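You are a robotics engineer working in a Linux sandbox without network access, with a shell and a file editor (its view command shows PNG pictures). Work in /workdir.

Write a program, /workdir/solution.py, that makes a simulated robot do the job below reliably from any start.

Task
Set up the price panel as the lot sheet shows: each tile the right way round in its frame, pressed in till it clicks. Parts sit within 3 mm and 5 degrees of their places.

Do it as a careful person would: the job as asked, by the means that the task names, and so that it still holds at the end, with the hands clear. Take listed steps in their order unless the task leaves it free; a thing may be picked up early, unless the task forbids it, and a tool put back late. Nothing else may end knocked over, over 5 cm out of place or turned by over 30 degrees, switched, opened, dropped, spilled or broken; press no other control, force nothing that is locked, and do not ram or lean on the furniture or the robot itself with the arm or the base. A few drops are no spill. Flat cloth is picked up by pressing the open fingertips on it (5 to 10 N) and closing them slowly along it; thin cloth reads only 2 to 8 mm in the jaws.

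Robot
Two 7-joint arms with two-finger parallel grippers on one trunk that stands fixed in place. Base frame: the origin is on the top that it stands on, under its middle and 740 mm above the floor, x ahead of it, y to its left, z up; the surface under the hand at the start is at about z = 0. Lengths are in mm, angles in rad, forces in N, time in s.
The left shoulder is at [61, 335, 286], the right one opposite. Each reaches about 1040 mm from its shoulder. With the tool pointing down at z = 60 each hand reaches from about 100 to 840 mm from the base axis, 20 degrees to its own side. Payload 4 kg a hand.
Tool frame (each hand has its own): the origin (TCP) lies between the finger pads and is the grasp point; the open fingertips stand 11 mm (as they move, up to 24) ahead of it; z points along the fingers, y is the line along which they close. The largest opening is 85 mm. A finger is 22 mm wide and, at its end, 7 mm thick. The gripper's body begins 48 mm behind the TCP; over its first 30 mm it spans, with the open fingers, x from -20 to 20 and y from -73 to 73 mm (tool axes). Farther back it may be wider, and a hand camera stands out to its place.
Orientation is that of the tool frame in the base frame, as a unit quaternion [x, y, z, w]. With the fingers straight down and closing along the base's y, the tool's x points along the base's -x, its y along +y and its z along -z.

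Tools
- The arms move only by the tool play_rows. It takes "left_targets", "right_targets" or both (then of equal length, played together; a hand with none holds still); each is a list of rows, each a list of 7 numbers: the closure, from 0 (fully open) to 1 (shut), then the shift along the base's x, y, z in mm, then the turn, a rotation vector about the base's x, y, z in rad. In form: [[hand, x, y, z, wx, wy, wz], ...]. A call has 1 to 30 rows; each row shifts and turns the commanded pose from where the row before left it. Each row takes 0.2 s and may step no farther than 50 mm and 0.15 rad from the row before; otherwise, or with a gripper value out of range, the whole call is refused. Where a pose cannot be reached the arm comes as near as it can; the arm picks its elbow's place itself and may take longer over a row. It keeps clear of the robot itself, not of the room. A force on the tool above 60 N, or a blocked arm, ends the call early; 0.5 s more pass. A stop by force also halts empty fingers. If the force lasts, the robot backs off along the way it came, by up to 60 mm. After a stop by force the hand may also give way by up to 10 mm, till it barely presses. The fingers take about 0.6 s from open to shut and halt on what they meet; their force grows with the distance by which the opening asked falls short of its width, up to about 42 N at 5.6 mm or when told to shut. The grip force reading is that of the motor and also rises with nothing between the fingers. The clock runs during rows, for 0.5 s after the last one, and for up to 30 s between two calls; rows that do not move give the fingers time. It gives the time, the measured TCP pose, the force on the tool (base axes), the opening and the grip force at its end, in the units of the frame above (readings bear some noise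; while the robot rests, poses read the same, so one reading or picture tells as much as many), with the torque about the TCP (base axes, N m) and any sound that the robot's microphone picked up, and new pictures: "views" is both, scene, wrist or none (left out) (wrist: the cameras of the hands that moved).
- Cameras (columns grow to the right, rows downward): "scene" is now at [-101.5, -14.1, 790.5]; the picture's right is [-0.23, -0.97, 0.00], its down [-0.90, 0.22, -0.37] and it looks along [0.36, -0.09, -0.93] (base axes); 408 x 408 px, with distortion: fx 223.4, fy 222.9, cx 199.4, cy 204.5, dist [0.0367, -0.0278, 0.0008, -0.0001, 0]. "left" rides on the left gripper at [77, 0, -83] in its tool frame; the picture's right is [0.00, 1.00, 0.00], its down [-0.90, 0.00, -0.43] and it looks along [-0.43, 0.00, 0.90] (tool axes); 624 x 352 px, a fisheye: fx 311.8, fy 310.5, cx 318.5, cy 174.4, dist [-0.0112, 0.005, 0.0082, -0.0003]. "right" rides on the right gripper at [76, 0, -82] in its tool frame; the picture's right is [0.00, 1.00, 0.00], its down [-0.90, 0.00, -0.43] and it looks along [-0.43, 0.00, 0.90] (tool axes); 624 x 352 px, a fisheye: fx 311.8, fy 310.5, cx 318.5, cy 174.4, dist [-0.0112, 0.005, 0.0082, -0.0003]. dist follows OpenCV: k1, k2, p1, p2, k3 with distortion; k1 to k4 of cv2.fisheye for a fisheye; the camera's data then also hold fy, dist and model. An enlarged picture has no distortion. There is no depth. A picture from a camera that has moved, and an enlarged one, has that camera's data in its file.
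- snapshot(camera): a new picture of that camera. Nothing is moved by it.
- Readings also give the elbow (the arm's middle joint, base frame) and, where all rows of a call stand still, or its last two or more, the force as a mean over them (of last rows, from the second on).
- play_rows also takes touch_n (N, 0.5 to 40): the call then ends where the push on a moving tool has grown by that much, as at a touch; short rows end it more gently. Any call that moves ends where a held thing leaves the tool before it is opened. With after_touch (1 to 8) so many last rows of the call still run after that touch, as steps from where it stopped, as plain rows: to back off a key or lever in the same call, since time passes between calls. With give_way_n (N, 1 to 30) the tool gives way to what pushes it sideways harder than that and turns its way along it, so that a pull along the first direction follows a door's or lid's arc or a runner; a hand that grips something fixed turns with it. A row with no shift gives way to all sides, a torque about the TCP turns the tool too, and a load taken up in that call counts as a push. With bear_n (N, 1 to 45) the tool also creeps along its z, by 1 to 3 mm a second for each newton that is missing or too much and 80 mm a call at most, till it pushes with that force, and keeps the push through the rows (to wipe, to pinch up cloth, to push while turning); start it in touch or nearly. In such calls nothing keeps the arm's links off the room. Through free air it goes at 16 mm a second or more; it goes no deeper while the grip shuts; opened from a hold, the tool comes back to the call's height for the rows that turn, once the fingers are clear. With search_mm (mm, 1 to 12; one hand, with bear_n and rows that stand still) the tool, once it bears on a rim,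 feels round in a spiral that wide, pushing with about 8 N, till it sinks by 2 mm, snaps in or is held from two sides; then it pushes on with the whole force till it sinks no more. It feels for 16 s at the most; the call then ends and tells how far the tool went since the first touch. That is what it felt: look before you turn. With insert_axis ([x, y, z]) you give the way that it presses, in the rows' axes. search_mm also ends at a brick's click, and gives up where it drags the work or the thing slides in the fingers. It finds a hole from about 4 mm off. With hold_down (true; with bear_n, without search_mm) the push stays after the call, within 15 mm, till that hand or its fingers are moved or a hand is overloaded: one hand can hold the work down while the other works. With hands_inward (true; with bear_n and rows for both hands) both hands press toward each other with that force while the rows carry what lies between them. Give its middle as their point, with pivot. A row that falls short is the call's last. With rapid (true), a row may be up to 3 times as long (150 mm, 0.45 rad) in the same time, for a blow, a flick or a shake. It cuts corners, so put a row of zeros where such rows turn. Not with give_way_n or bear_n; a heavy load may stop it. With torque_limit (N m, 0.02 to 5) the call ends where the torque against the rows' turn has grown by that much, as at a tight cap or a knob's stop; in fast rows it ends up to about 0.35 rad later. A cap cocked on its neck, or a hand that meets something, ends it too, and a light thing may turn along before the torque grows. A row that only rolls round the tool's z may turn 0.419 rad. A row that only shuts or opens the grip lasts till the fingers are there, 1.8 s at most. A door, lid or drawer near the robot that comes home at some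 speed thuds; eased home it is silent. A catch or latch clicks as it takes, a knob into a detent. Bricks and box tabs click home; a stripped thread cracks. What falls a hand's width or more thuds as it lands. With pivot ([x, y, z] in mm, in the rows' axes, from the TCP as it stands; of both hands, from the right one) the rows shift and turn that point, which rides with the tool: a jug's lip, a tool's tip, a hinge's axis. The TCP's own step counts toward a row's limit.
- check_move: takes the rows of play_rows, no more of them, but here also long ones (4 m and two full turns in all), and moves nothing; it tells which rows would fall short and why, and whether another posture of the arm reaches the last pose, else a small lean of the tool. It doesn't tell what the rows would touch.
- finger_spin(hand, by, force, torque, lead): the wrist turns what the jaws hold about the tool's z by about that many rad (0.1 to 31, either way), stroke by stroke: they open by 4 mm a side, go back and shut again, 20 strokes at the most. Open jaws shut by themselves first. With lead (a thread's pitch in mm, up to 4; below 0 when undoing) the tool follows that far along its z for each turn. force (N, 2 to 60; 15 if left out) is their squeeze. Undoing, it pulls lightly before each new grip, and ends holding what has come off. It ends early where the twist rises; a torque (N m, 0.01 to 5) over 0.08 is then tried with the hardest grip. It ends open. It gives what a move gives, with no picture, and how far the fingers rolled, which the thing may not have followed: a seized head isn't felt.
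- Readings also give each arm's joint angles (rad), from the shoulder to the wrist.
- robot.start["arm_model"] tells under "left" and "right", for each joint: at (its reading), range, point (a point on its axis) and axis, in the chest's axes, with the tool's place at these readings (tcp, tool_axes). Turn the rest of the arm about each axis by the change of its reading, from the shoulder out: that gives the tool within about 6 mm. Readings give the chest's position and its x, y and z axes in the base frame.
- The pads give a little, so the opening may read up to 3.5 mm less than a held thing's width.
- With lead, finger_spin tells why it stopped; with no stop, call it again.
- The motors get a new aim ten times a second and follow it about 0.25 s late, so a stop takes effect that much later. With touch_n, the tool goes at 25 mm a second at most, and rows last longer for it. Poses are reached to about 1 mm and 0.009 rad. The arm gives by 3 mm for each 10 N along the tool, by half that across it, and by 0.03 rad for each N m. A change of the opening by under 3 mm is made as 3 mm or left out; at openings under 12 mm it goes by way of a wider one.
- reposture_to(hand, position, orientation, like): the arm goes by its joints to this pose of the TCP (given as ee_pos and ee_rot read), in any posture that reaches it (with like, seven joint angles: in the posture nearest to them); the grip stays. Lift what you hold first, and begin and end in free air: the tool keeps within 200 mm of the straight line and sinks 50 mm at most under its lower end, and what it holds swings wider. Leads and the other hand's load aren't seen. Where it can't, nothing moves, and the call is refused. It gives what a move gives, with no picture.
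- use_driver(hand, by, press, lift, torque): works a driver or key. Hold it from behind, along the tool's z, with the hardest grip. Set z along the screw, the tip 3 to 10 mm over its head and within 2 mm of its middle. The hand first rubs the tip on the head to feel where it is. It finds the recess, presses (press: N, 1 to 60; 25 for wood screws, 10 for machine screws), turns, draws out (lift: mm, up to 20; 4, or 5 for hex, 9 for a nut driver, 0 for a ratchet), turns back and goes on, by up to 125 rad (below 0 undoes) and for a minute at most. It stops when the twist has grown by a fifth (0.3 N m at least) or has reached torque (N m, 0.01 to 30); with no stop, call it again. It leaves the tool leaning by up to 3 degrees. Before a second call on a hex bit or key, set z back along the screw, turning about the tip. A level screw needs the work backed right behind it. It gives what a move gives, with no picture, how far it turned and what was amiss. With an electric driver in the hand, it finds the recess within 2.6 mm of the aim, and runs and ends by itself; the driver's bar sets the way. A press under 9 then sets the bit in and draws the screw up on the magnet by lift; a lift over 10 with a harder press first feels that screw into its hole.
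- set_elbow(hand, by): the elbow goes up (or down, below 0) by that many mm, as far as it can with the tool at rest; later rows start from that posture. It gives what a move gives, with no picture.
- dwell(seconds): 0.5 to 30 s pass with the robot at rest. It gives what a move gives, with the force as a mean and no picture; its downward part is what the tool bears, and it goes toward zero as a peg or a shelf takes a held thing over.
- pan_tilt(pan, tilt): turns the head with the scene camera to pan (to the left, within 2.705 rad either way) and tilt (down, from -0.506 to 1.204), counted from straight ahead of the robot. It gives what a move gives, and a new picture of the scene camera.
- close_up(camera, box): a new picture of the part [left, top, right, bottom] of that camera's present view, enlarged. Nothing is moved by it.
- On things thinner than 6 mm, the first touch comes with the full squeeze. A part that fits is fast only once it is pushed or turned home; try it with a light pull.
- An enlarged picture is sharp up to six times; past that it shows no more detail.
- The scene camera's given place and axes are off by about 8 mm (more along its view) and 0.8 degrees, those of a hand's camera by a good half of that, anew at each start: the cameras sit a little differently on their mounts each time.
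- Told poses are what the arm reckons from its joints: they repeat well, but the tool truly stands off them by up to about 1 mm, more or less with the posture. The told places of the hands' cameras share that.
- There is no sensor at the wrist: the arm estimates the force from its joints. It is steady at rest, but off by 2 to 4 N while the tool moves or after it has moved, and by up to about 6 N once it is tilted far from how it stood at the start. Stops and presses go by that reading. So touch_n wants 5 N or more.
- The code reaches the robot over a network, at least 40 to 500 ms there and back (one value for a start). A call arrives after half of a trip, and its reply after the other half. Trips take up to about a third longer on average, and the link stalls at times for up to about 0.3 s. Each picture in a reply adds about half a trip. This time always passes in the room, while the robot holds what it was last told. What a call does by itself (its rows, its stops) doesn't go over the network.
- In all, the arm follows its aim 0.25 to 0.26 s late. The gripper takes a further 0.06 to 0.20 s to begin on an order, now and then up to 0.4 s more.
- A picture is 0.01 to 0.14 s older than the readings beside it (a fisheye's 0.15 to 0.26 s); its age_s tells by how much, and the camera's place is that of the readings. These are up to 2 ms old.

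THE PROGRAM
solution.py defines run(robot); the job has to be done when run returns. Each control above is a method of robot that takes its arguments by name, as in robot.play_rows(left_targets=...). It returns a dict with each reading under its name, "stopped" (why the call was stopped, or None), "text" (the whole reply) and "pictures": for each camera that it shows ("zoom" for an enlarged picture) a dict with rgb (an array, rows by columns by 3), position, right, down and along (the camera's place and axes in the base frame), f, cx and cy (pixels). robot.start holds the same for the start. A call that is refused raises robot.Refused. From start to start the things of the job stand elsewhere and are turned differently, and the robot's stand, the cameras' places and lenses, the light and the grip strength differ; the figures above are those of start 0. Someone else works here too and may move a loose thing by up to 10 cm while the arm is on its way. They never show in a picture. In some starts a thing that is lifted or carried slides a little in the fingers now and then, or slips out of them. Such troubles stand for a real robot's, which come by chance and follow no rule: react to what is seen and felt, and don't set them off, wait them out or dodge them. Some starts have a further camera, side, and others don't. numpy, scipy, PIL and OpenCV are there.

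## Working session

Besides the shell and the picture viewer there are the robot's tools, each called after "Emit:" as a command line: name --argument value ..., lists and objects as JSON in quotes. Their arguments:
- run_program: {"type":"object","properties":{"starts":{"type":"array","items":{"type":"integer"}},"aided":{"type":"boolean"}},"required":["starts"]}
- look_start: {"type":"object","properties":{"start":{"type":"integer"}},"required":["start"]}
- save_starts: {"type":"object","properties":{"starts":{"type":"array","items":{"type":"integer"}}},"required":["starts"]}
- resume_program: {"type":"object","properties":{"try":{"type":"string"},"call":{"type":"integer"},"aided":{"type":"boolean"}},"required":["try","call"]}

Start 0 reads:
t: 0.0
left_ee_pos: [447.9, 104.1, 296.4]
left_ee_rot: [0.0, 1.0, 0.0, 0.0]
left_ft_force: [0.0, 0.0, 0.0]
left_ft_torque: [0.0, 0.0, 0.0]
left_finger_gap: 85.1
left_grip_force: 0.1
left_joint angles: [0.148, 0.407, -0.564, 1.45, 0.218, 1.349, 2.419]
left_elbow: [222.1, 312.0, 673.9]
right_ee_pos: [469.5, -273.3, 255.6]
right_ee_rot: [0.0, 1.0, 0.0, -0.001]
right_ft_force: [0.0, 0.0, 0.0]
right_ft_torque: [0.0, 0.0, 0.0]
right_finger_gap: 85.1
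right_grip_force: 0.1
right_joint angles: [-0.52, 0.463, -0.962, 1.649, 0.396, 1.241, 2.618]
right_elbow: [214.9, -428.0, 665.1]
chest position: [-0.1, -0.0, 285.6]
chest axes: [[1.0, 0.0, 0.0], [0.0, 1.0, 0.0], [0.0, 0.0, 1.0]]
head pan, tilt: [-0.236, 1.196]
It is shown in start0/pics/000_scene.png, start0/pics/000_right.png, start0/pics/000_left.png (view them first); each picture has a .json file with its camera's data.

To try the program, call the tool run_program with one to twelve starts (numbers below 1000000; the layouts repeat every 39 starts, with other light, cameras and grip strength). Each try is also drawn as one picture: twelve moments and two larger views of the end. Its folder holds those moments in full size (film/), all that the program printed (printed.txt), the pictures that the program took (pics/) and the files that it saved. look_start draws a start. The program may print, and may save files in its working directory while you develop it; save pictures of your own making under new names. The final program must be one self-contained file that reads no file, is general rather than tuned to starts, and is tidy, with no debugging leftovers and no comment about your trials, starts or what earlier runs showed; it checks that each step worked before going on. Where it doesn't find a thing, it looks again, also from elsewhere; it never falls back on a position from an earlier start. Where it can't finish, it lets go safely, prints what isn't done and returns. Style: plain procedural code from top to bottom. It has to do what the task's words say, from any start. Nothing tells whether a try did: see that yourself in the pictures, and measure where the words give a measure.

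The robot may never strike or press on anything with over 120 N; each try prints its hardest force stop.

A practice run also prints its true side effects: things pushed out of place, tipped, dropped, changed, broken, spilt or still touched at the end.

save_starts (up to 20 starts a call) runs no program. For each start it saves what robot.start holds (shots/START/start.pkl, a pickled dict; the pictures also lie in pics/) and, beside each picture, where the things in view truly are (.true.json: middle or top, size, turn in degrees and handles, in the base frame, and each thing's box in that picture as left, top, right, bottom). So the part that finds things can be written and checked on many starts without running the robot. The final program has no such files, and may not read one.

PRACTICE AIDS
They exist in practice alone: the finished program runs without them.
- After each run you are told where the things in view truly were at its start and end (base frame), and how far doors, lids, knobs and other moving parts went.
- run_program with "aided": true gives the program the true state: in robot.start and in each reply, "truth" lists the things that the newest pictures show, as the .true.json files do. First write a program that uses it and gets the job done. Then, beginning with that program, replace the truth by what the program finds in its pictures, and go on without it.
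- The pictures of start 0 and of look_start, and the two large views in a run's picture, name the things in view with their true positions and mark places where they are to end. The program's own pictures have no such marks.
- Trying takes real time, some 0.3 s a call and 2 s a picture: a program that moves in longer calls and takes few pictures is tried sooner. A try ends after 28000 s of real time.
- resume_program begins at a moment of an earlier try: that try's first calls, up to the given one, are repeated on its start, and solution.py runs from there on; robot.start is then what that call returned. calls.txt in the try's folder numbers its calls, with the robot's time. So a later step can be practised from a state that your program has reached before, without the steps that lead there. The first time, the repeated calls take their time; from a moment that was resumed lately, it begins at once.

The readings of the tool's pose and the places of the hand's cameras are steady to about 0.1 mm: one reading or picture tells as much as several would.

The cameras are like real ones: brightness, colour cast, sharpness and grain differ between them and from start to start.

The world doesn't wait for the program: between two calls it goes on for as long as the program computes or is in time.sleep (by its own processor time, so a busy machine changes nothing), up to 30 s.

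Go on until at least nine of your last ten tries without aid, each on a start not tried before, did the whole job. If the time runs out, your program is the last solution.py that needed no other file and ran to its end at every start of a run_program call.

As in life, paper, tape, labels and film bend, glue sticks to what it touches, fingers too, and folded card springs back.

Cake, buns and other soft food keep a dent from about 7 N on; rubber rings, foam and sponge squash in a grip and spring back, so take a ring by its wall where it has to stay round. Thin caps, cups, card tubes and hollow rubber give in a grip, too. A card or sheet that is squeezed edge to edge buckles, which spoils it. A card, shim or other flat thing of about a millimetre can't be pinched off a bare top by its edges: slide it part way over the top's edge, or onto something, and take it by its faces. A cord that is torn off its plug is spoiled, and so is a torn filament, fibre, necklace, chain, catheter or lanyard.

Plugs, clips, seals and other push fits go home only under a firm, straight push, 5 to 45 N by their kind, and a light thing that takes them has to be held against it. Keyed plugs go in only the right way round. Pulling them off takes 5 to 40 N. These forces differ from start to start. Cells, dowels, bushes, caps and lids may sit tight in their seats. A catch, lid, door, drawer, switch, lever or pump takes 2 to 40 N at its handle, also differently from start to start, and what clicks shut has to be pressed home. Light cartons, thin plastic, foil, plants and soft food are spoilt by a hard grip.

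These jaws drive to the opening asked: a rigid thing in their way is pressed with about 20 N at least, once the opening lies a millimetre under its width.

```bash
cd /workdir; ls -laR . | head -50; cat start0/pics/*.json; nproc; free -g; python3 -c "import cv2, numpy, scipy; print(cv2.__version__, numpy.__version__, scipy.__version__)"
```

```text
.:
total 16
drwxr-xr-x  4 agent agent 4096 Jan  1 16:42 .
drwxr-xr-x 22 root  root  4096 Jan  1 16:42 ..
drwxr-xr-x  2 agent agent 4096 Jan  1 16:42 pics
drwxr-xr-x  3 agent agent 4096 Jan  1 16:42 start0

./pics:
total 8
drwxr-xr-x 2 agent agent 4096 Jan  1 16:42 .
drwxr-xr-x 4 agent agent 4096 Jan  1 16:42 ..

./start0:
total 12
drwxr-xr-x 3 agent agent 4096 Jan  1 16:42 .
drwxr-xr-x 4 agent agent 4096 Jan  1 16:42 ..
drwxr-xr-x 2 agent agent 4096 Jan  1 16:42 pics

./start0/pics:
total 936
drwxr-xr-x 2 agent agent   4096 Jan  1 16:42 .
drwxr-xr-x 3 agent agent   4096 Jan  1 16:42 ..
-rw-r--r-- 1 agent agent    269 Jan  1  1970 000_left.json
-rw-r--r-- 1 agent agent 330594 Jan  1  1970 000_left.png
-rw-r--r-- 1 agent agent    270 Jan  1  1970 000_right.json
-rw-r--r-- 1 agent agent 344993 Jan  1  1970 000_right.png
-rw-r--r-- 1 agent agent    275 Jan  1  1970 000_scene.json
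-rw-r--r-- 1 agent agent 255165 Jan  1  1970 000_scene.png
{"position": [371.7, 104.5, 380.4], "right": [-0.0005, 1.0, -0.0001], "down": [0.9021, 0.0005, 0.4316], "along": [0.4316, 0.0002, -0.9021], "f": 311.8, "cx": 318.5, "cy": 174.4, "fy": 310.5, "dist": [-0.0112, 0.005, 0.0082, -0.0003], "model": "fisheye", "age_s": 0.234}{"position": [392.4, -273.1, 338.0], "right": [-0.0007, 1.0, -0.0001], "down": [0.9026, 0.0008, 0.4304], "along": [0.4304, 0.0003, -0.9026], "f": 311.8, "cx": 318.5, "cy": 174.4, "fy": 310.5, "dist": [-0.0112, 0.005, 0.0082, -0.0003], "model": "fisheye", "age_s": 0.236}{"position": [-101.5, -14.1, 790.5], "right": [-0.2336, -0.9723, 0.0], "down": [-0.9045, 0.2173, -0.367], "along": [0.3569, -0.0857, -0.9302], "f": 223.4, "cx": 199.4, "cy": 204.5, "fy": 222.9, "dist": [0.0367, -0.0278, 0.0008, -0.0001, 0], "model": "radial", "age_s": 0.102}2
               total        used        free      shared  buff/cache   available
Mem:               3           0           3           0           0           3
Swap:              0           0           0
4.12.0 2.3.5 1.16.1
```

View /workdir/start0/pics/000_scene.png

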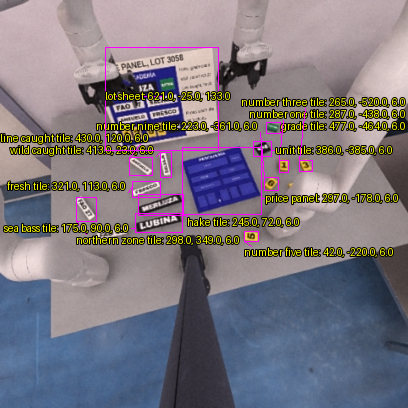

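View /workdir/start0/pics/000_right.png

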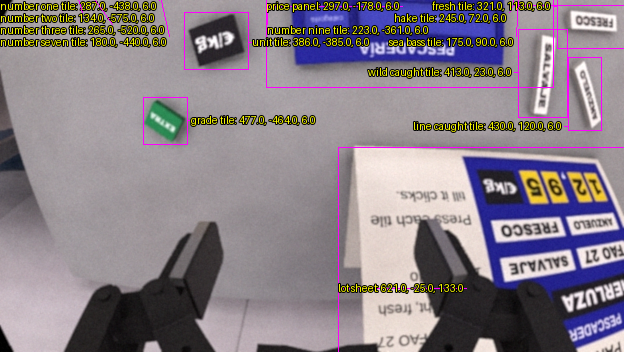

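View /workdir/start0/pics/000_left.png

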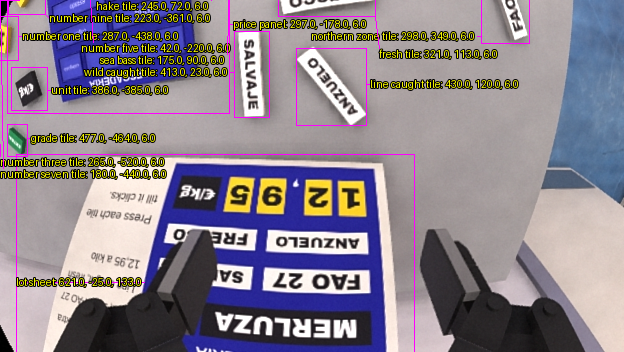

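Emit:
save_starts --starts '[0,1,2,3,4,5,6,7,8,9,10,11,12,13,14,15,16,17,18,19]'

```text
shots/0: start.pkl, pics/000_scene.true.json, pics/000_right.true.json, pics/000_left.true.json
shots/1: start.pkl, pics/000_scene.true.json, pics/000_right.true.json, pics/000_left.true.json, pics/000_side.true.json
shots/2: start.pkl, pics/000_scene.true.json, pics/000_right.true.json, pics/000_left.true.json
shots/3: start.pkl, pics/000_scene.true.json, pics/000_right.true.json, pics/000_left.true.json, pics/000_side.true.json
shots/4: start.pkl, pics/000_scene.true.json, pics/000_right.true.json, pics/000_left.true.json, pics/000_side.true.json
shots/5: start.pkl, pics/000_scene.true.json, pics/000_right.true.json, pics/000_left.true.json, pics/000_side.true.json
shots/6: start.pkl, pics/000_scene.true.json, pics/000_right.true.json, pics/000_left.true.json
shots/7: start.pkl, pics/000_scene.true.json, pics/000_right.true.json, pics/000_left.true.json
shots/8: start.pkl, pics/000_scene.true.json, pics/000_right.true.json, pics/000_left.true.json, pics/000_side.true.json
shots/9: start.pkl, pics/000_scene.true.json, pics/000_right.true.json, pics/000_left.true.json
shots/10: start.pkl, pics/000_scene.true.json, pics/000_right.true.json, pics/000_left.true.json, pics/000_side.true.json
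shots/11: start.pkl, pics/000_scene.true.json, pics/000_right.true.json, pics/000_left.true.json
shots/12: start.pkl, pics/000_scene.true.json, pics/000_right.true.json, pics/000_left.true.json, pics/000_side.true.json
shots/13: start.pkl, pics/000_scene.true.json, pics/000_right.true.json, pics/000_left.true.json, pics/000_side.true.json
shots/14: start.pkl, pics/000_scene.true.json, pics/000_right.true.json, pics/000_left.true.json, pics/000_side.true.json
shots/15: start.pkl, pics/000_scene.true.json, pics/000_right.true.json, pics/000_left.true.json, pics/000_side.true.json
shots/16: start.pkl, pics/000_scene.true.json, pics/000_right.true.json, pics/000_left.true.json
shots/17: start.pkl, pics/000_scene.true.json, pics/000_right.true.json, pics/000_left.true.json
shots/18: start.pkl, pics/000_scene.true.json, pics/000_right.true.json, pics/000_left.true.json, pics/000_side.true.json
shots/19: start.pkl, pics/000_scene.true.json, pics/000_right.true.json, pics/000_left.true.json
```

Emit:
look_start --start 1

```text
t: 0.0
left_ee_pos: [426.2, 170.9, 265.9]
left_ee_rot: [0.0, 1.0, 0.0, -0.001]
left_ft_force: [0.0, 0.0, 0.0]
left_ft_torque: [0.0, 0.0, 0.0]
left_finger_gap: 85.1
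left_grip_force: 0.0
left_joint angles: [-0.112, 0.337, -0.696, 1.676, 0.227, 1.213, 2.506]
left_elbow: [194.0, 351.9, 684.1]
right_ee_pos: [434.1, -152.1, 280.5]
right_ee_rot: [0.001, 1.0, 0.001, 0.0]
right_ft_force: [0.0, 0.0, 0.0]
right_ft_torque: [0.0, 0.0, 0.0]
right_finger_gap: 85.1
right_grip_force: 0.1
right_joint angles: [-0.059, 0.36, -0.696, 1.599, 0.237, 1.271, 2.464]
right_elbow: [203.0, -346.0, 681.1]
chest position: [-0.1, 0.0, 285.9]
chest axes: [[1.0, -0.0004, 0.0], [0.0004, 1.0, 0.0], [0.0, 0.0, 1.0]]
pictures: runs/002_start1/pics/000_scene.png, runs/002_start1/pics/000_right.png, runs/002_start1/pics/000_left.png, runs/002_start1/pics/000_side.png
```

```bash
cd /workdir; cat shots/0/pics/000_scene.true.json; echo; cat shots/1/pics/000_scene.true.json; echo; ls shots/1/pics; python3 -c "
import pickle
d=pickle.load(open('shots/1/start.pkl','rb'))
for k,v in d.items():
    if k=='pictures':
        for c,p in v.items(): print(c,{a:(b if a!='rgb' else b.shape) for a,b in p.items()})
    else: print(k,':',v)
"
```

```text
{"time_s": 0.0, "things": [{"name": "price panel", "centre": [297.0, -178.0, 6.0], "size": [250.0, 236.0, 11.0], "yaw": -87.0, "tilt": 0, "foot_top_z": [0.0, 11.0], "box": [182, 147, 261, 214]}, {"name": "hake tile", "centre": [245.0, 72.0, 6.0], "size": [164.0, 34.0, 11.0], "yaw": -84.0, "tilt": 0, "foot_top_z": [0.0, 11.0], "box": [138, 194, 183, 215]}, {"name": "grade tile", "centre": [477.0, -464.0, 6.0], "size": [46.0, 34.0, 11.0], "yaw": -127.0, "tilt": 0, "foot_top_z": [0.0, 11.0], "box": [266, 122, 280, 133]}, {"name": "northern zone tile", "centre": [298.0, 349.0, 6.0], "size": [105.0, 24.0, 11.0], "yaw": -154.0, "tilt": 0, "foot_top_z": [0.0, 11.0], "box": [76, 197, 96, 221]}, {"name": "wild caught tile", "centre": [413.0, 23.0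, 6.0], "size": [105.0, 24.0, 11.0], "yaw": 1.0, "tilt": 0, "foot_top_z": [0.0, 11.0], "box": [160, 152, 171, 177]}, {"name": "line caught tile", "centre": [430.0, 120.0, 6.0], "size": [105.0, 24.0, 11.0], "yaw": -142.0, "tilt": 0, "foot_top_z": [0.0, 11.0], "box": [129, 157, 152, 175]}, {"name": "fresh tile", "centre": [321.0, 113.0, 6.0], "size": [105.0, 24.0, 11.0], "yaw": -80.0, "tilt": 0, "foot_top_z": [0.0, 11.0], "box": [132, 181, 160, 197]}, {"name": "number one tile", "centre": [287.0, -438.0, 6.0], "size": [30.0, 46.0, 11.0], "yaw": -112.0, "tilt": 0, "foot_top_z": [0.0, 11.0], "box": [279, 160, 288, 172]}, {"name": "number two tile", "centre": [134.0, -575.0, 6.0], "size": [30.0, 46.0, 11.0], "yaw": 58.0, "tilt": 0, "foot_top_z": [0.0, 11.0]}, {"name": "number nine tile", "centre": [223.0, -361.0, 6.0], "size": [30.0, 46.0, 11.0], "yaw": 33.0, "tilt": 0, "foot_top_z": [0.0, 11.0], "box": [264, 177, 278, 190]}, {"name": "number five tile", "centre": [42.0, -220.0, 6.0], "size": [30.0, 46.0, 11.0], "yaw": -21.0, "tilt": 0, "foot_top_z": [0.0, 11.0], "box": [244, 231, 258, 241]}, {"name": "unit tile", "centre": [386.0, -385.0, 6.0], "size": [54.0, 46.0, 11.0], "yaw": -77.0, "tilt": 0, "foot_top_z": [0.0, 11.0], "box": [253, 141, 271, 156]}, {"name": "lot sheet", "centre": [621.0, -25.0, 133.0], "size": [420.0, 193.0, 265.0], "yaw": -92.0, "tilt": 0, "foot_top_z": [0.0, 265.0], "box": [105, 47, 218, 150]}, {"name": "sea bass tile", "centre": [175.0, 90.0, 6.0], "size": [164.0, 34.0, 11.0], "yaw": -90.0, "tilt": 0, "foot_top_z": [0.0, 11.0], "box": [135, 213, 182, 232]}, {"name": "number three tile", "centre": [265.0, -520.0, 6.0], "size": [30.0, 46.0, 11.0], "yaw": -91.0, "tilt": 0, "foot_top_z": [0.0, 11.0], "box": [299, 160, 312, 171]}, {"name": "number seven tile",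 "centre": [180.0, -440.0, 6.0], "size": [30.0, 46.0, 11.0], "yaw": -88.0, "tilt": 0, "foot_top_z": [0.0, 11.0]}]}
{"time_s": 0.0, "things": [{"name": "price panel", "centre": [423.0, 37.0, 6.0], "size": [250.0, 236.0, 11.0], "yaw": 179.0, "tilt": 0, "foot_top_z": [0.0, 11.0]}, {"name": "hake tile", "centre": [677.0, 63.0, 6.0], "size": [164.0, 34.0, 11.0], "yaw": -177.0, "tilt": 0, "foot_top_z": [0.0, 11.0]}, {"name": "grade tile", "centre": [93.0, -118.0, 6.0], "size": [46.0, 34.0, 11.0], "yaw": 136.0, "tilt": 0, "foot_top_z": [0.0, 11.0]}, {"name": "northern zone tile", "centre": [981.0, -41.0, 6.0], "size": [105.0, 24.0, 11.0], "yaw": -1.0, "tilt": 0, "foot_top_z": [0.0, 11.0]}, {"name": "wild caught tile", "centre": [716.0, -61.0, 6.0], "size": [105.0, 24.0, 11.0], "yaw": -2.0, "tilt": 0, "foot_top_z": [0.0, 11.0]}, {"name": "line caught tile", "centre": [830.0, 4.0, 6.0], "size": [105.0, 24.0, 11.0], "yaw": 174.0, "tilt": 0, "foot_top_z": [0.0, 11.0]}, {"name": "fresh tile", "centre": [650.0, 1.0, 6.0], "size": [105.0, 24.0, 11.0], "yaw": 169.0, "tilt": 0, "foot_top_z": [0.0, 11.0]}, {"name": "number one tile", "centre": [156.0, 45.0, 6.0], "size": [30.0, 46.0, 11.0], "yaw": -93.0, "tilt": 0, "foot_top_z": [0.0, 11.0]}, {"name": "number two tile", "centre": [74.0, 116.0, 6.0], "size": [30.0, 46.0, 11.0], "yaw": 35.0, "tilt": 0, "foot_top_z": [0.0, 11.0]}, {"name": "number nine tile", "centre": [235.0, 5.0, 6.0], "size": [30.0, 46.0, 11.0], "yaw": 145.0, "tilt": 0, "foot_top_z": [0.0, 11.0]}, {"name": "number five tile", "centre": [230.0, 89.0, 6.0], "size": [30.0, 46.0, 11.0], "yaw": 60.0, "tilt": 0, "foot_top_z": [0.0, 11.0]}, {"name": "unit tile", "centre": [211.0, -76.0, 6.0], "size": [54.0, 46.0, 11.0], "yaw": 32.0, "tilt": 0, "foot_top_z": [0.0, 11.0]}, {"name":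 "lot sheet", "centre": [538.0, -321.0, 133.0], "size": [420.0, 193.0, 265.0], "yaw": 166.0, "tilt": 0, "foot_top_z": [0.0, 265.0], "box": [66, 197, 78, 212]}, {"name": "sea bass tile", "centre": [690.0, 125.0, 6.0], "size": [164.0, 34.0, 11.0], "yaw": -180.0, "tilt": 0, "foot_top_z": [0.0, 11.0]}, {"name": "number seven tile", "centre": [160.0, 120.0, 6.0], "size": [30.0, 46.0, 11.0], "yaw": -178.0, "tilt": 0, "foot_top_z": [0.0, 11.0]}]}
000_left.json
000_left.png
000_left.true.json
000_right.json
000_right.png
000_right.true.json
000_scene.json
000_scene.png
000_scene.true.json
000_side.json
000_side.png
000_side.true.json
stopped : None
text : t: 0.0
left_ee_pos: [426.2, 170.9, 265.9]
left_ee_rot: [0.0, 1.0, 0.0, -0.001]
left_ft_force: [0.0, 0.0, 0.0]
left_ft_torque: [0.0, 0.0, 0.0]
left_finger_gap: 85.1
left_grip_force: 0.0
left_joint angles: [-0.112, 0.337, -0.696, 1.676, 0.227, 1.213, 2.506]
left_elbow: [194.0, 351.9, 684.1]
right_ee_pos: [434.1, -152.1, 280.5]
right_ee_rot: [0.001, 1.0, 0.001, 0.0]
right_ft_force: [0.0, 0.0, 0.0]
right_ft_torque: [0.0, 0.0, 0.0]
right_finger_gap: 85.1
right_grip_force: 0.1
right_joint angles: [-0.059, 0.36, -0.696, 1.599, 0.237, 1.271, 2.464]
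right_elbow: [203.0, -346.0, 681.1]
chest position: [-0.1, 0.0, 285.9]
chest axes: [[1.0, -0.0004, 0.0], [0.0004, 1.0, 0.0], [0.0, 0.0, 1.0]]
t : 0.0
left_ee_pos : [426.2, 170.9, 265.9]
left_ee_rot : [0.0, 1.0, 0.0, -0.001]
left_ft_force : [0.0, 0.0, 0.0]
left_ft_torque : [0.0, 0.0, 0.0]
left_finger_gap : 85.1
left_grip_force : 0.0
left_joint angles : [-0.112, 0.337, -0.696, 1.676, 0.227, 1.213, 2.506]
left_elbow : [194.0, 351.9, 684.1]
right_ee_pos : [434.1, -152.1, 280.5]
right_ee_rot : [0.001, 1.0, 0.001, 0.0]
right_ft_force : [0.0, 0.0, 0.0]
right_ft_torque : [0.0, 0.0, 0.0]
right_finger_gap : 85.1
right_grip_force : 0.1
right_joint angles : [-0.059, 0.36, -0.696, 1.599, 0.237, 1.271, 2.464]
right_elbow : [203.0, -346.0, 681.1]
chest position : [-0.1, 0.0, 285.9]
chest axes : [[1.0, -0.0004, 0.0], [0.0004, 1.0, 0.0], [0.0, 0.0, 1.0]]
scene {'position': array([5950.2, 1293. , 1503.2]), 'right': array([0.3001, 0.9539, 0.    ]), 'down': array([ 0.2603, -0.0819, -0.9621]), 'along': array([-0.9177,  0.2887, -0.2728]), 'f': 199.1, 'cx': 199.4, 'cy': 204.5, 'fy': 198.7, 'dist': array([ 0.0367, -0.0278,  0.0008, -0.0001,  0.    ]), 'model': 'radial', 'age_s': 0.099, 'rgb': (408, 408, 3)}
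right {'position': array([ 357.7, -152. ,  363.7]), 'right': array([0.0011, 1.    , 0.0017]), 'down': array([ 0.9022, -0.0017,  0.4314]), 'along': array([ 0.4314,  0.001 , -0.9022]), 'f': 311.8, 'cx': 318.5, 'cy': 174.4, 'fy': 310.5, 'dist': array([-0.0112,  0.005 ,  0.0082, -0.0003]), 'model': 'fisheye', 'age_s': 0.247, 'rgb': (352, 624, 3)}
left {'position': array([348.9, 170.2, 350. ]), 'right': array([2.e-04, 1.e+00, 1.e-04]), 'down': array([ 9.029e-01, -2.000e-04,  4.299e-01]), 'along': array([ 0.4299, -0.    , -0.9029]), 'f': 311.8, 'cx': 318.5, 'cy': 174.4, 'fy': 310.5, 'dist': array([-0.0112,  0.005 ,  0.0082, -0.0003]), 'model': 'fisheye', 'age_s': 0.194, 'rgb': (352, 624, 3)}
side {'position': array([-2761.9,   630.9,  1573.5]), 'right': array([ 0.3407, -0.9402,  0.    ]), 'down': array([-0.3665, -0.1328, -0.9209]), 'along': array([ 0.8658,  0.3137, -0.3898]), 'f': 257.4, 'cx': 320.5, 'cy': 247.3, 'fy': 257.6, 'dist': array([ 0.0134,  0.0145, -0.0008,  0.0003,  0.    ]), 'model': 'radial', 'age_s': 0.094, 'rgb': (512, 648, 3)}
arm_model : {'left': {'at': [-0.11205, 0.33632, -0.69551, 1.67569, 0.22654, 1.21265, 2.50542], 'range': [[-3.05433, 3.05433], [-2.19911, 2.19911], [-3.05433, 3.05433], [0.03491, 2.53073], [-3.05433, 3.05433], [-2.04204, 2.04204], [-3.05433, 3.05433]], 'point': [[60.0, 330.0, -128.3], [59.4, 335.3, 0.0], [127.7, 349.4, 198.6], [193.4, 351.9, 398.6], [347.1, 230.6, 326.8], [426.7, 171.5, 289.6], [426.5, 171.2, 122.2]], 'axis': [[0.0, 0.0, -1.0], [-0.1118, 0.9937, 0.0], [0.3279, 0.0369, 0.944], [0.5153, 0.8305, -0.2115], [0.7531, -0.5566, -0.3508], [0.594, 0.8045, -0.0012], [-0.001, -0.0007, -1.0]], 'slides': [False, False, False, False, False, False, False], 'tcp': [426.3, 171.1, -19.9], 'tool_axes': [[-1.0, -0.0001, 0.001], [-0.0001, 1.0,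 -0.0007], [-0.001, -0.0007, -1.0]]}, 'right': {'at': [-0.06004, 0.35936, -0.69674, 1.5982, 0.23806, 1.2699, 2.46475], 'range': [[-3.05433, 3.05433], [-2.19911, 2.19911], [-3.05433, 3.05433], [0.03491, 2.53073], [-3.05433, 3.05433], [-2.04204, 2.04204], [-3.05433, 3.05433]], 'point': [[60.0, -330.0, -128.3], [59.7, -335.4, 0.0], [133.1, -346.2, 197.0], [203.5, -345.5, 395.4], [355.3, -215.8, 335.3], [434.1, -152.3, 304.0], [434.1, -152.0, 136.6]], 'axis': [[0.0, 0.0, 1.0], [0.06, 0.9982, 0.0], [-0.351, 0.0211, -0.9361], [-0.5537, 0.8016, 0.2257], [-0.7453, -0.5979, 0.2952], [-0.6256, 0.7801, 0.0004], [-0.0007, -0.0011, 1.0]], 'slides': [False, False, False, False, False, False, False], 'tcp': [434.2, -151.8, -5.5], 'tool_axes': [[-1.0, 0.0008, -0.0007], [0.0008, 1.0, 0.0011], [0.0007, 0.0011, -1.0]]}}
```

View /workdir/runs/002_start1/pics/000_scene.png

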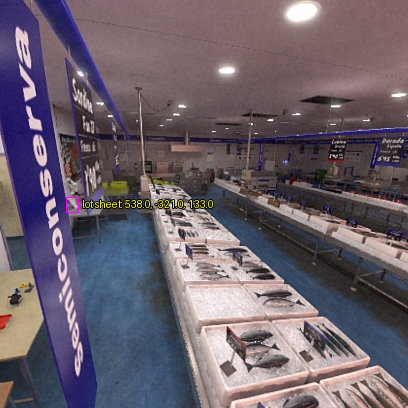

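View /workdir/runs/002_start1/pics/000_side.png

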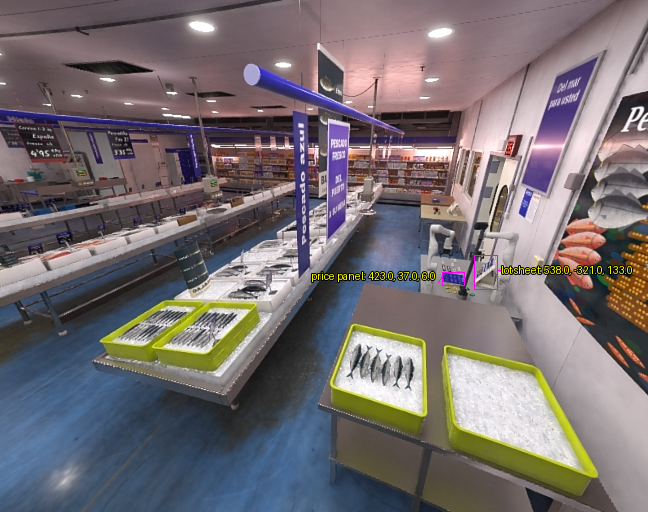

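Emit:
save_starts --starts '[20,21,22,23,24,25,26,27,28,29,30,31,32,33,34,35,36,37,38,39]'

```text
shots/20: start.pkl, pics/000_scene.true.json, pics/000_right.true.json, pics/000_left.true.json, pics/000_side.true.json
shots/21: start.pkl, pics/000_scene.true.json, pics/000_right.true.json, pics/000_left.true.json, pics/000_side.true.json
shots/22: start.pkl, pics/000_scene.true.json, pics/000_right.true.json, pics/000_left.true.json
shots/23: start.pkl, pics/000_scene.true.json, pics/000_right.true.json, pics/000_left.true.json
shots/24: start.pkl, pics/000_scene.true.json, pics/000_right.true.json, pics/000_left.true.json, pics/000_side.true.json
shots/25: start.pkl, pics/000_scene.true.json, pics/000_right.true.json, pics/000_left.true.json
shots/26: start.pkl, pics/000_scene.true.json, pics/000_right.true.json, pics/000_left.true.json, pics/000_side.true.json
shots/27: start.pkl, pics/000_scene.true.json, pics/000_right.true.json, pics/000_left.true.json, pics/000_side.true.json
shots/28: start.pkl, pics/000_scene.true.json, pics/000_right.true.json, pics/000_left.true.json
shots/29: start.pkl, pics/000_scene.true.json, pics/000_right.true.json, pics/000_left.true.json, pics/000_side.true.json
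shots/30: start.pkl, pics/000_scene.true.json, pics/000_right.true.json, pics/000_left.true.json
shots/31: start.pkl, pics/000_scene.true.json, pics/000_right.true.json, pics/000_left.true.json, pics/000_side.true.json
shots/32: start.pkl, pics/000_scene.true.json, pics/000_right.true.json, pics/000_left.true.json
shots/33: start.pkl, pics/000_scene.true.json, pics/000_right.true.json, pics/000_left.true.json
shots/34: start.pkl, pics/000_scene.true.json, pics/000_right.true.json, pics/000_left.true.json, pics/000_side.true.json
shots/35: start.pkl, pics/000_scene.true.json, pics/000_right.true.json, pics/000_left.true.json, pics/000_side.true.json
shots/36: start.pkl, pics/000_scene.true.json, pics/000_right.true.json, pics/000_left.true.json, pics/000_side.true.json
shots/37: start.pkl, pics/000_scene.true.json, pics/000_right.true.json, pics/000_left.true.json, pics/000_side.true.json
shots/38: start.pkl, pics/000_scene.true.json, pics/000_right.true.json, pics/000_left.true.json
shots/39: start.pkl, pics/000_scene.true.json, pics/000_right.true.json, pics/000_left.true.json, pics/000_side.true.json
```

```bash
cd /workdir; cat > /tmp/survey.py <<'E'
import pickle,json,glob,numpy as np
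for s in range(40):
    try: d=pickle.load(open(f'shots/{s}/start.pkl','rb'))
    except: continue
    th={}
    for f in glob.glob(f'shots/{s}/pics/*.true.json'):
        for t in json.load(open(f))['things']: th[t['name']]=t
    p=th['price panel'];l=th['lot sheet']
    print(s,'n',len(th),'panel',p['centre'],p['yaw'],'sheet',l['centre'],l['yaw'],'scene',np.round(d['pictures']['scene']['position']),d['pictures']['scene']['rgb'].shape[:2],d.get('head pan, tilt'),'side' in d['pictures'], d['left_ee_pos'],d['right_ee_pos'],d['chest position'])
E
python3 /tmp/survey.py
```

```text
0 n 16 panel [297.0, -178.0, 6.0] -87.0 sheet [621.0, -25.0, 133.0] -92.0 scene [-102.  -14.  790.] (408, 408) [-0.236, 1.196] False [447.9, 104.1, 296.4] [469.5, -273.3, 255.6] [-0.1, -0.0, 285.6]
1 n 15 panel [423.0, 37.0, 6.0] 179.0 sheet [538.0, -321.0, 133.0] 166.0 scene [5950. 1293. 1503.] (408, 408) None True [426.2, 170.9, 265.9] [434.1, -152.1, 280.5] [-0.1, 0.0, 285.9]
2 n 15 panel [437.0, 42.0, 6.0] -165.0 sheet [428.0, -331.0, 133.0] 179.0 scene [-84.  10. 805.] (408, 408) [0.126, 0.977] False [429.8, 163.0, 295.7] [495.9, -221.9, 307.7] [-0.1, 0.1, 285.9]
3 n 16 panel [286.0, -99.0, 6.0] -94.0 sheet [665.0, -10.0, 133.0] -79.0 scene [-1105. -4698.  1391.] (408, 408) None True [487.5, 240.3, 245.8] [433.1, -157.1, 288.4] [-0.1, -0.1, 285.8]
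4 n 14 panel [439.0, 25.0, 6.0] 98.0 sheet [543.0, -328.0, 133.0] 171.0 scene [7252. 2563. 1583.] (408, 408) None True [468.2, 276.5, 324.6] [501.8, -209.4, 271.9] [0.0, 0.1, 285.8]
5 n 15 panel [454.0, 75.0, 6.0] -174.0 sheet [435.0, -340.0, 133.0] -177.0 scene [7224. 3331. 1259.] (408, 408) None True [414.0, 199.1, 338.4] [421.6, -184.3, 313.7] [-0.1, -0.0, 285.7]
6 n 15 panel [275.0, -147.0, 6.0] -84.0 sheet [597.0, -226.0, 133.0] -85.0 scene [-94. -15. 796.] (408, 408) [-0.223, 1.101] False [571.5, 85.2, 268.8] [517.1, -339.7, 268.0] [-0.1, 0.0, 285.6]
7 n 16 panel [255.0, -151.0, 6.0] 173.0 sheet [661.0, -158.0, 133.0] -90.0 scene [-99. -11. 792.] (408, 408) [-0.171, 1.168] False [449.0, 96.8, 269.5] [509.6, -369.5, 321.6] [0.1, -0.2, 285.9]
8 n 16 panel [275.0, -110.0, 6.0] -90.0 sheet [617.0, -21.0, 133.0] -92.0 scene [  478. -1636.  1156.] (408, 408) None True [425.5, 175.1, 270.0] [467.8, -277.3, 299.1] [0.0, 0.1, 285.8]
9 n 14 panel [226.0, -52.0, 6.0] -11.0 sheet [577.0, -96.0, 133.0] -86.0 scene [-97.   4. 793.] (408, 408) [0.068, 1.155] False [519.8, 431.7, 277.6] [449.1, -99.7, 314.5] [-0.0, 0.0, 285.7]
10 n 15 panel [400.0, 68.0, 6.0] -89.0 sheet [518.0, -294.0, 133.0] 178.0 scene [4964.  277. 1446.] (408, 408) None True [480.9, 253.5, 284.3] [442.7, -124.0, 266.2] [0.0, -0.1, 285.7]
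11 n 16 panel [318.0, -62.0, 6.0] 2.0 sheet [642.0, -59.0, 133.0] -92.0 scene [-99. -11. 792.] (408, 408) [-0.173, 1.173] False [482.3, 251.1, 323.8] [419.9, -187.3, 327.0] [-0.0, 0.1, 285.8]
12 n 16 panel [365.0, -127.0, 6.0] -1.0 sheet [683.0, -160.0, 133.0] -101.0 scene [   99. -3647.  1222.] (408, 408) None True [539.7, 64.9, 296.3] [468.5, -274.9, 250.8] [-0.0, 0.1, 285.7]
13 n 16 panel [306.0, -141.0, 6.0] -89.0 sheet [673.0, -198.0, 133.0] -84.0 scene [ -758. -3448.  1242.] (408, 408) None True [434.3, 148.6, 327.6] [472.0, -269.4, 290.8] [-0.1, -0.0, 285.9]
14 n 16 panel [246.0, -100.0, 6.0] -94.0 sheet [651.0, -116.0, 133.0] -70.0 scene [  238. -2863.  1255.] (408, 408) None True [491.6, 231.0, 242.7] [503.8, -203.6, 244.1] [-0.0, -0.2, 285.7]
15 n 16 panel [220.0, -105.0, 6.0] -83.0 sheet [618.0, -203.0, 133.0] -93.0 scene [3.000e+00 4.905e+03 1.407e+03] (408, 408) None True [446.5, 109.7, 322.2] [464.1, -282.7, 317.7] [0.0, -0.1, 285.8]
16 n 16 panel [304.0, -99.0, 6.0] -94.0 sheet [678.0, -11.0, 133.0] -97.0 scene [-92.  -3. 797.] (408, 408) [-0.04, 1.093] False [417.6, 193.1, 270.8] [480.6, -253.9, 247.5] [-0.1, 0.0, 285.7]
17 n 16 panel [288.0, -162.0, 6.0] -84.0 sheet [622.0, -289.0, 133.0] -94.0 scene [-95.  -5. 794.] (408, 408) [-0.082, 1.136] False [451.3, 85.7, 285.4] [456.1, -295.5, 277.5] [-0.1, -0.2, 285.7]
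18 n 15 panel [441.0, 82.0, 6.0] 3.0 sheet [567.0, -283.0, 133.0] 176.0 scene [7100. 3003. 1273.] (408, 408) None True [407.6, 211.4, 289.2] [408.8, -209.9, 288.5] [0.1, -0.1, 285.8]
19 n 14 panel [440.0, 25.0, 6.0] 180.0 sheet [465.0, -318.0, 133.0] 175.0 scene [-86.  14. 804.] (408, 408) [0.188, 0.993] False [485.9, 244.2, 309.1] [519.6, -159.3, 239.6] [-0.2, -0.0, 285.7]
20 n 15 panel [422.0, 64.0, 6.0] 179.0 sheet [476.0, -320.0, 133.0] 173.0 scene [-780. -335. 1188.] (408, 408) None True [471.7, 269.8, 270.3] [490.6, -234.1, 268.7] [-0.0, 0.0, 285.7]
21 n 16 panel [325.0, -110.0, 6.0] -90.0 sheet [571.0, -232.0, 133.0] -93.0 scene [  722. -1030.  1304.] (408, 408) None True [448.3, 101.8, 262.4] [422.1, -183.1, 343.7] [0.1, 0.0, 285.9]
22 n 16 panel [260.0, -107.0, 6.0] -11.0 sheet [642.0, 25.0, 133.0] -90.0 scene [-102.  -12.  790.] (408, 408) [-0.208, 1.201] False [436.4, 144.1, 309.3] [516.7, -262.6, 236.7] [-0.0, 0.2, 286.0]
23 n 16 panel [317.0, -43.0, 6.0] -91.0 sheet [667.0, -119.0, 133.0] -95.0 scene [-97.  -8. 793.] (408, 408) [-0.122, 1.152] False [499.9, 298.9, 246.5] [451.9, -82.9, 270.2] [-0.1, 0.1, 286.1]
24 n 16 panel [366.0, -210.0, 6.0] -104.0 sheet [642.0, -286.0, 133.0] -90.0 scene [ -641. -3801.  1545.] (408, 408) None True [456.7, 55.7, 280.4] [442.1, -426.1, 334.7] [0.2, 0.1, 285.7]
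25 n 16 panel [334.0, -113.0, 6.0] -179.0 sheet [656.0, -150.0, 133.0] -89.0 scene [-101.   -6.  790.] (408, 408) [-0.106, 1.201] False [436.6, 143.3, 307.0] [475.2, -263.0, 243.6] [0.0, -0.0, 285.9]
26 n 14 panel [275.0, -160.0, 6.0] -90.0 sheet [571.0, -253.0, 133.0] -97.0 scene [ -781. -3888.  1226.] (408, 408) None True [537.1, 86.8, 287.4] [476.3, -261.5, 284.2] [-0.0, 0.1, 285.9]
27 n 15 panel [248.0, 13.0, 6.0] -129.0 sheet [381.0, -286.0, 133.0] -130.0 scene [-93.  -2. 796.] (408, 408) [-0.023, 1.107] True [431.6, 488.3, 285.6] [375.9, -12.9, 283.0] [0.1, 0.0, 285.7]
28 n 14 panel [249.0, -215.0, 6.0] -87.0 sheet [635.0, -303.0, 133.0] -100.0 scene [-89. -14. 801.] (408, 408) [-0.195, 1.042] False [541.1, 50.9, 321.1] [476.8, -396.5, 337.4] [0.1, 0.1, 285.6]
29 n 16 panel [307.0, -145.0, 6.0] -94.0 sheet [644.0, -251.0, 133.0] -92.0 scene [  230. -2827.  1522.] (408, 408) None True [447.2, 106.3, 274.1] [483.8, -247.8, 288.9] [-0.0, 0.0, 285.9]
30 n 16 panel [289.0, -148.0, 6.0] -91.0 sheet [597.0, -237.0, 133.0] -100.0 scene [-90. -14. 800.] (408, 408) [-0.194, 1.059] False [450.1, 94.4, 252.0] [472.8, -267.7, 235.6] [-0.0, 0.1, 285.8]
31 n 16 panel [380.0, -106.0, 6.0] 98.0 sheet [683.0, -165.0, 133.0] -96.0 scene [ 287. 4569. 1504.] (408, 408) None True [499.6, 214.0, 257.6] [422.8, -180.9, 310.9] [0.1, -0.0, 285.8]
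32 n 16 panel [257.0, -78.0, 6.0] 0.0 sheet [688.0, -123.0, 133.0] -89.0 scene [-80.  -7. 810.] (408, 408) [-0.084, 0.92] False [437.6, 141.9, 299.1] [501.0, -210.8, 250.5] [0.0, -0.0, 285.8]
33 n 16 panel [298.0, -49.0, 6.0] -84.0 sheet [649.0, -83.0, 133.0] -86.0 scene [-87.   7. 802.] (408, 408) [0.099, 1.028] False [462.0, 286.4, 282.9] [443.3, -123.6, 315.8] [0.1, -0.1, 286.0]
34 n 16 panel [325.0, -96.0, 6.0] -90.0 sheet [617.0, -212.0, 133.0] -83.0 scene [ -761. -3806.  1442.] (408, 408) None True [422.3, 182.1, 298.9] [426.7, -169.9, 316.0] [-0.0, 0.2, 285.8]
35 n 16 panel [356.0, -206.0, 6.0] -88.0 sheet [683.0, -168.0, 133.0] -79.0 scene [ 633. 3951. 1202.] (408, 408) None True [447.1, 107.7, 295.6] [494.6, -440.8, 327.9] [-0.1, -0.0, 285.7]
36 n 16 panel [301.0, -187.0, 6.0] -90.0 sheet [655.0, -226.0, 133.0] -87.0 scene [  215. -2864.  1413.] (408, 408) None True [452.1, 83.6, 341.6] [560.0, -459.3, 239.7] [-0.1, 0.1, 285.9]
37 n 16 panel [283.0, -185.0, 6.0] -5.0 sheet [690.0, -151.0, 133.0] -94.0 scene [-2244. -4864.  1564.] (408, 408) None True [445.7, 112.7, 290.9] [462.3, -286.1, 336.1] [-0.0, -0.1, 285.7]
38 n 16 panel [367.0, -174.0, 6.0] -93.0 sheet [678.0, -68.0, 133.0] -88.0 scene [-92. -15. 799.] (408, 408) [-0.211, 1.072] False [432.9, 155.3, 334.5] [444.0, -314.1, 255.6] [-0.0, 0.1, 285.8]
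39 n 16 panel [297.0, -178.0, 6.0] -87.0 sheet [621.0, -25.0, 133.0] -92.0 scene [-2079.  6127.  1575.] (408, 408) None True [448.5, 102.0, 271.4] [467.8, -277.3, 259.7] [-0.2, -0.1, 285.7]
```

```bash
cd /workdir; cat > /tmp/plot.py <<'E'
import pickle,json,glob,numpy as np,cv2
ims=[]
names=set()
for s in range(39):
    th={}
    for f in glob.glob(f'shots/{s}/pics/*.true.json'):
        for t in json.load(open(f))['things']: th[t['name']]=t
    im=np.full((240,280,3),255,np.uint8)
    sc=0.2
    P=lambda x,y:(int(140-y*sc),int(215-x*sc))
    cv2.circle(im,P(0,0),5,(0,0,0),-1)
    for y in(335,-335): cv2.circle(im,P(61,y),12,(100,100,100),1)
    for n,t in th.items():
        names.add((n,tuple(t['size'])))
        a=np.radians(t['yaw']);R=np.array([[np.cos(a),-np.sin(a)],[np.sin(a),np.cos(a)]])
        c=np.array(t['centre'][:2]);w,h=t['size'][:2]
        pts=[c+R@np.array([i*w/2,j*h/2]) for i,j in((-1,-1),(1,-1),(1,1),(-1,1))]
        col=(255,0,0) if 'panel' in n else (0,150,0) if 'sheet' in n else (0,150,255) if 'number' in n else (0,0,0)
        cv2.polylines(im,[np.array([P(*p) for p in pts])],True,col,1)
        cv2.line(im,P(*c),P(*(c+R@np.array([0,h/2+10]))),(0,0,255),1)
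    cv2.putText(im,str(s),(5,15),0,0.5,(0,0,0))
    cv2.rectangle(im,(0,0),(279,239),(200,200,200))
    ims.append(im)
ims.append(ims[0]*0)
G=np.vstack([np.hstack(ims[i:i+7]+[ims[-1]]*(7-len(ims[i:i+7]))) for i in range(0,40,7)])
cv2.imwrite('/tmp/layouts.png',G)
for n in sorted(names):print(n)
E
python3 /tmp/plot.py
```

```text
('central zone tile', (105.0, 24.0, 11.0))
('fresh tile', (105.0, 24.0, 11.0))
('grade tile', (46.0, 34.0, 11.0))
('hake tile', (164.0, 34.0, 11.0))
('line caught tile', (105.0, 24.0, 11.0))
('lot sheet', (420.0, 193.0, 265.0))
('northern zone tile', (105.0, 24.0, 11.0))
('number five tile', (30.0, 46.0, 11.0))
('number nine tile', (30.0, 46.0, 11.0))
('number one tile', (30.0, 46.0, 11.0))
('number seven tile', (30.0, 46.0, 11.0))
('number three tile', (30.0, 46.0, 11.0))
('number two tile', (30.0, 46.0, 11.0))
('price panel', (250.0, 236.0, 11.0))
('sea bass tile', (164.0, 34.0, 11.0))
('unit tile', (54.0, 46.0, 11.0))
('wild caught tile', (105.0, 24.0, 11.0))
```

View /tmp/layouts.png

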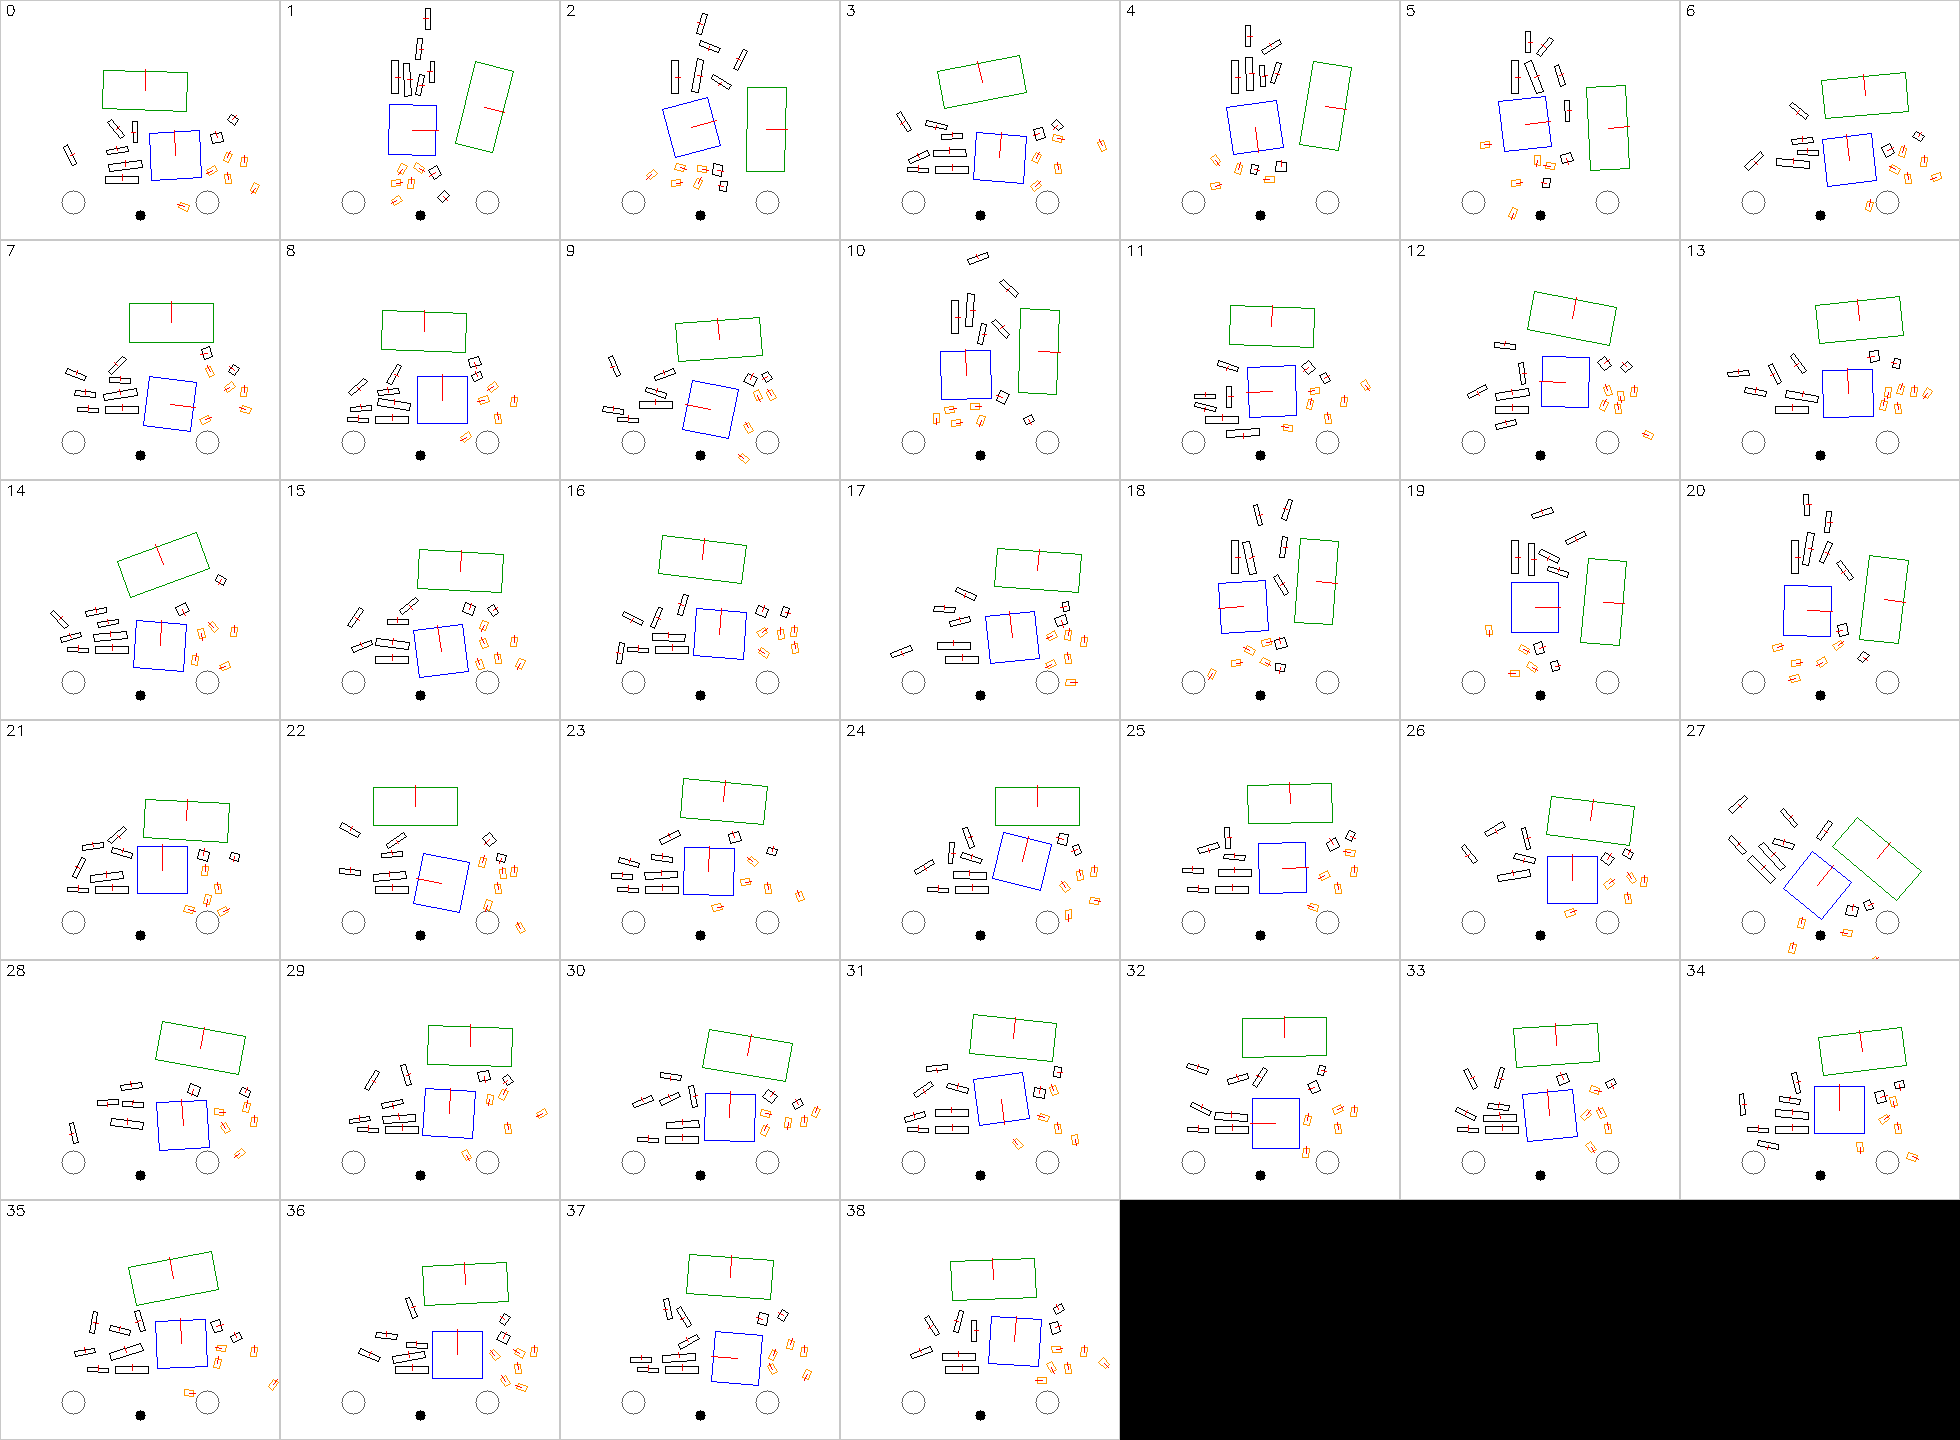

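```bash
cd /workdir; cat > /tmp/m.py <<'E'
import pickle,sys,numpy as np,cv2
ss=[int(a) for a in sys.argv[2:]]
rows=[]
for s in ss:
    d=pickle.load(open(f'shots/{s}/start.pkl','rb'))
    r=np.hstack([d['pictures'][c]['rgb'][::-1,::-1,::-1] for c in('left','right')]).copy()
    cv2.putText(r,str(s),(5,25),0,0.8,(0,0,255),2)
    rows.append(r)
cv2.imwrite(sys.argv[1],np.vstack(rows))
E
python3 /tmp/m.py /tmp/a.png 0 1 2 3;python3 /tmp/m.py /tmp/b.png 6 7 8 9
```

```text
(no output)
```

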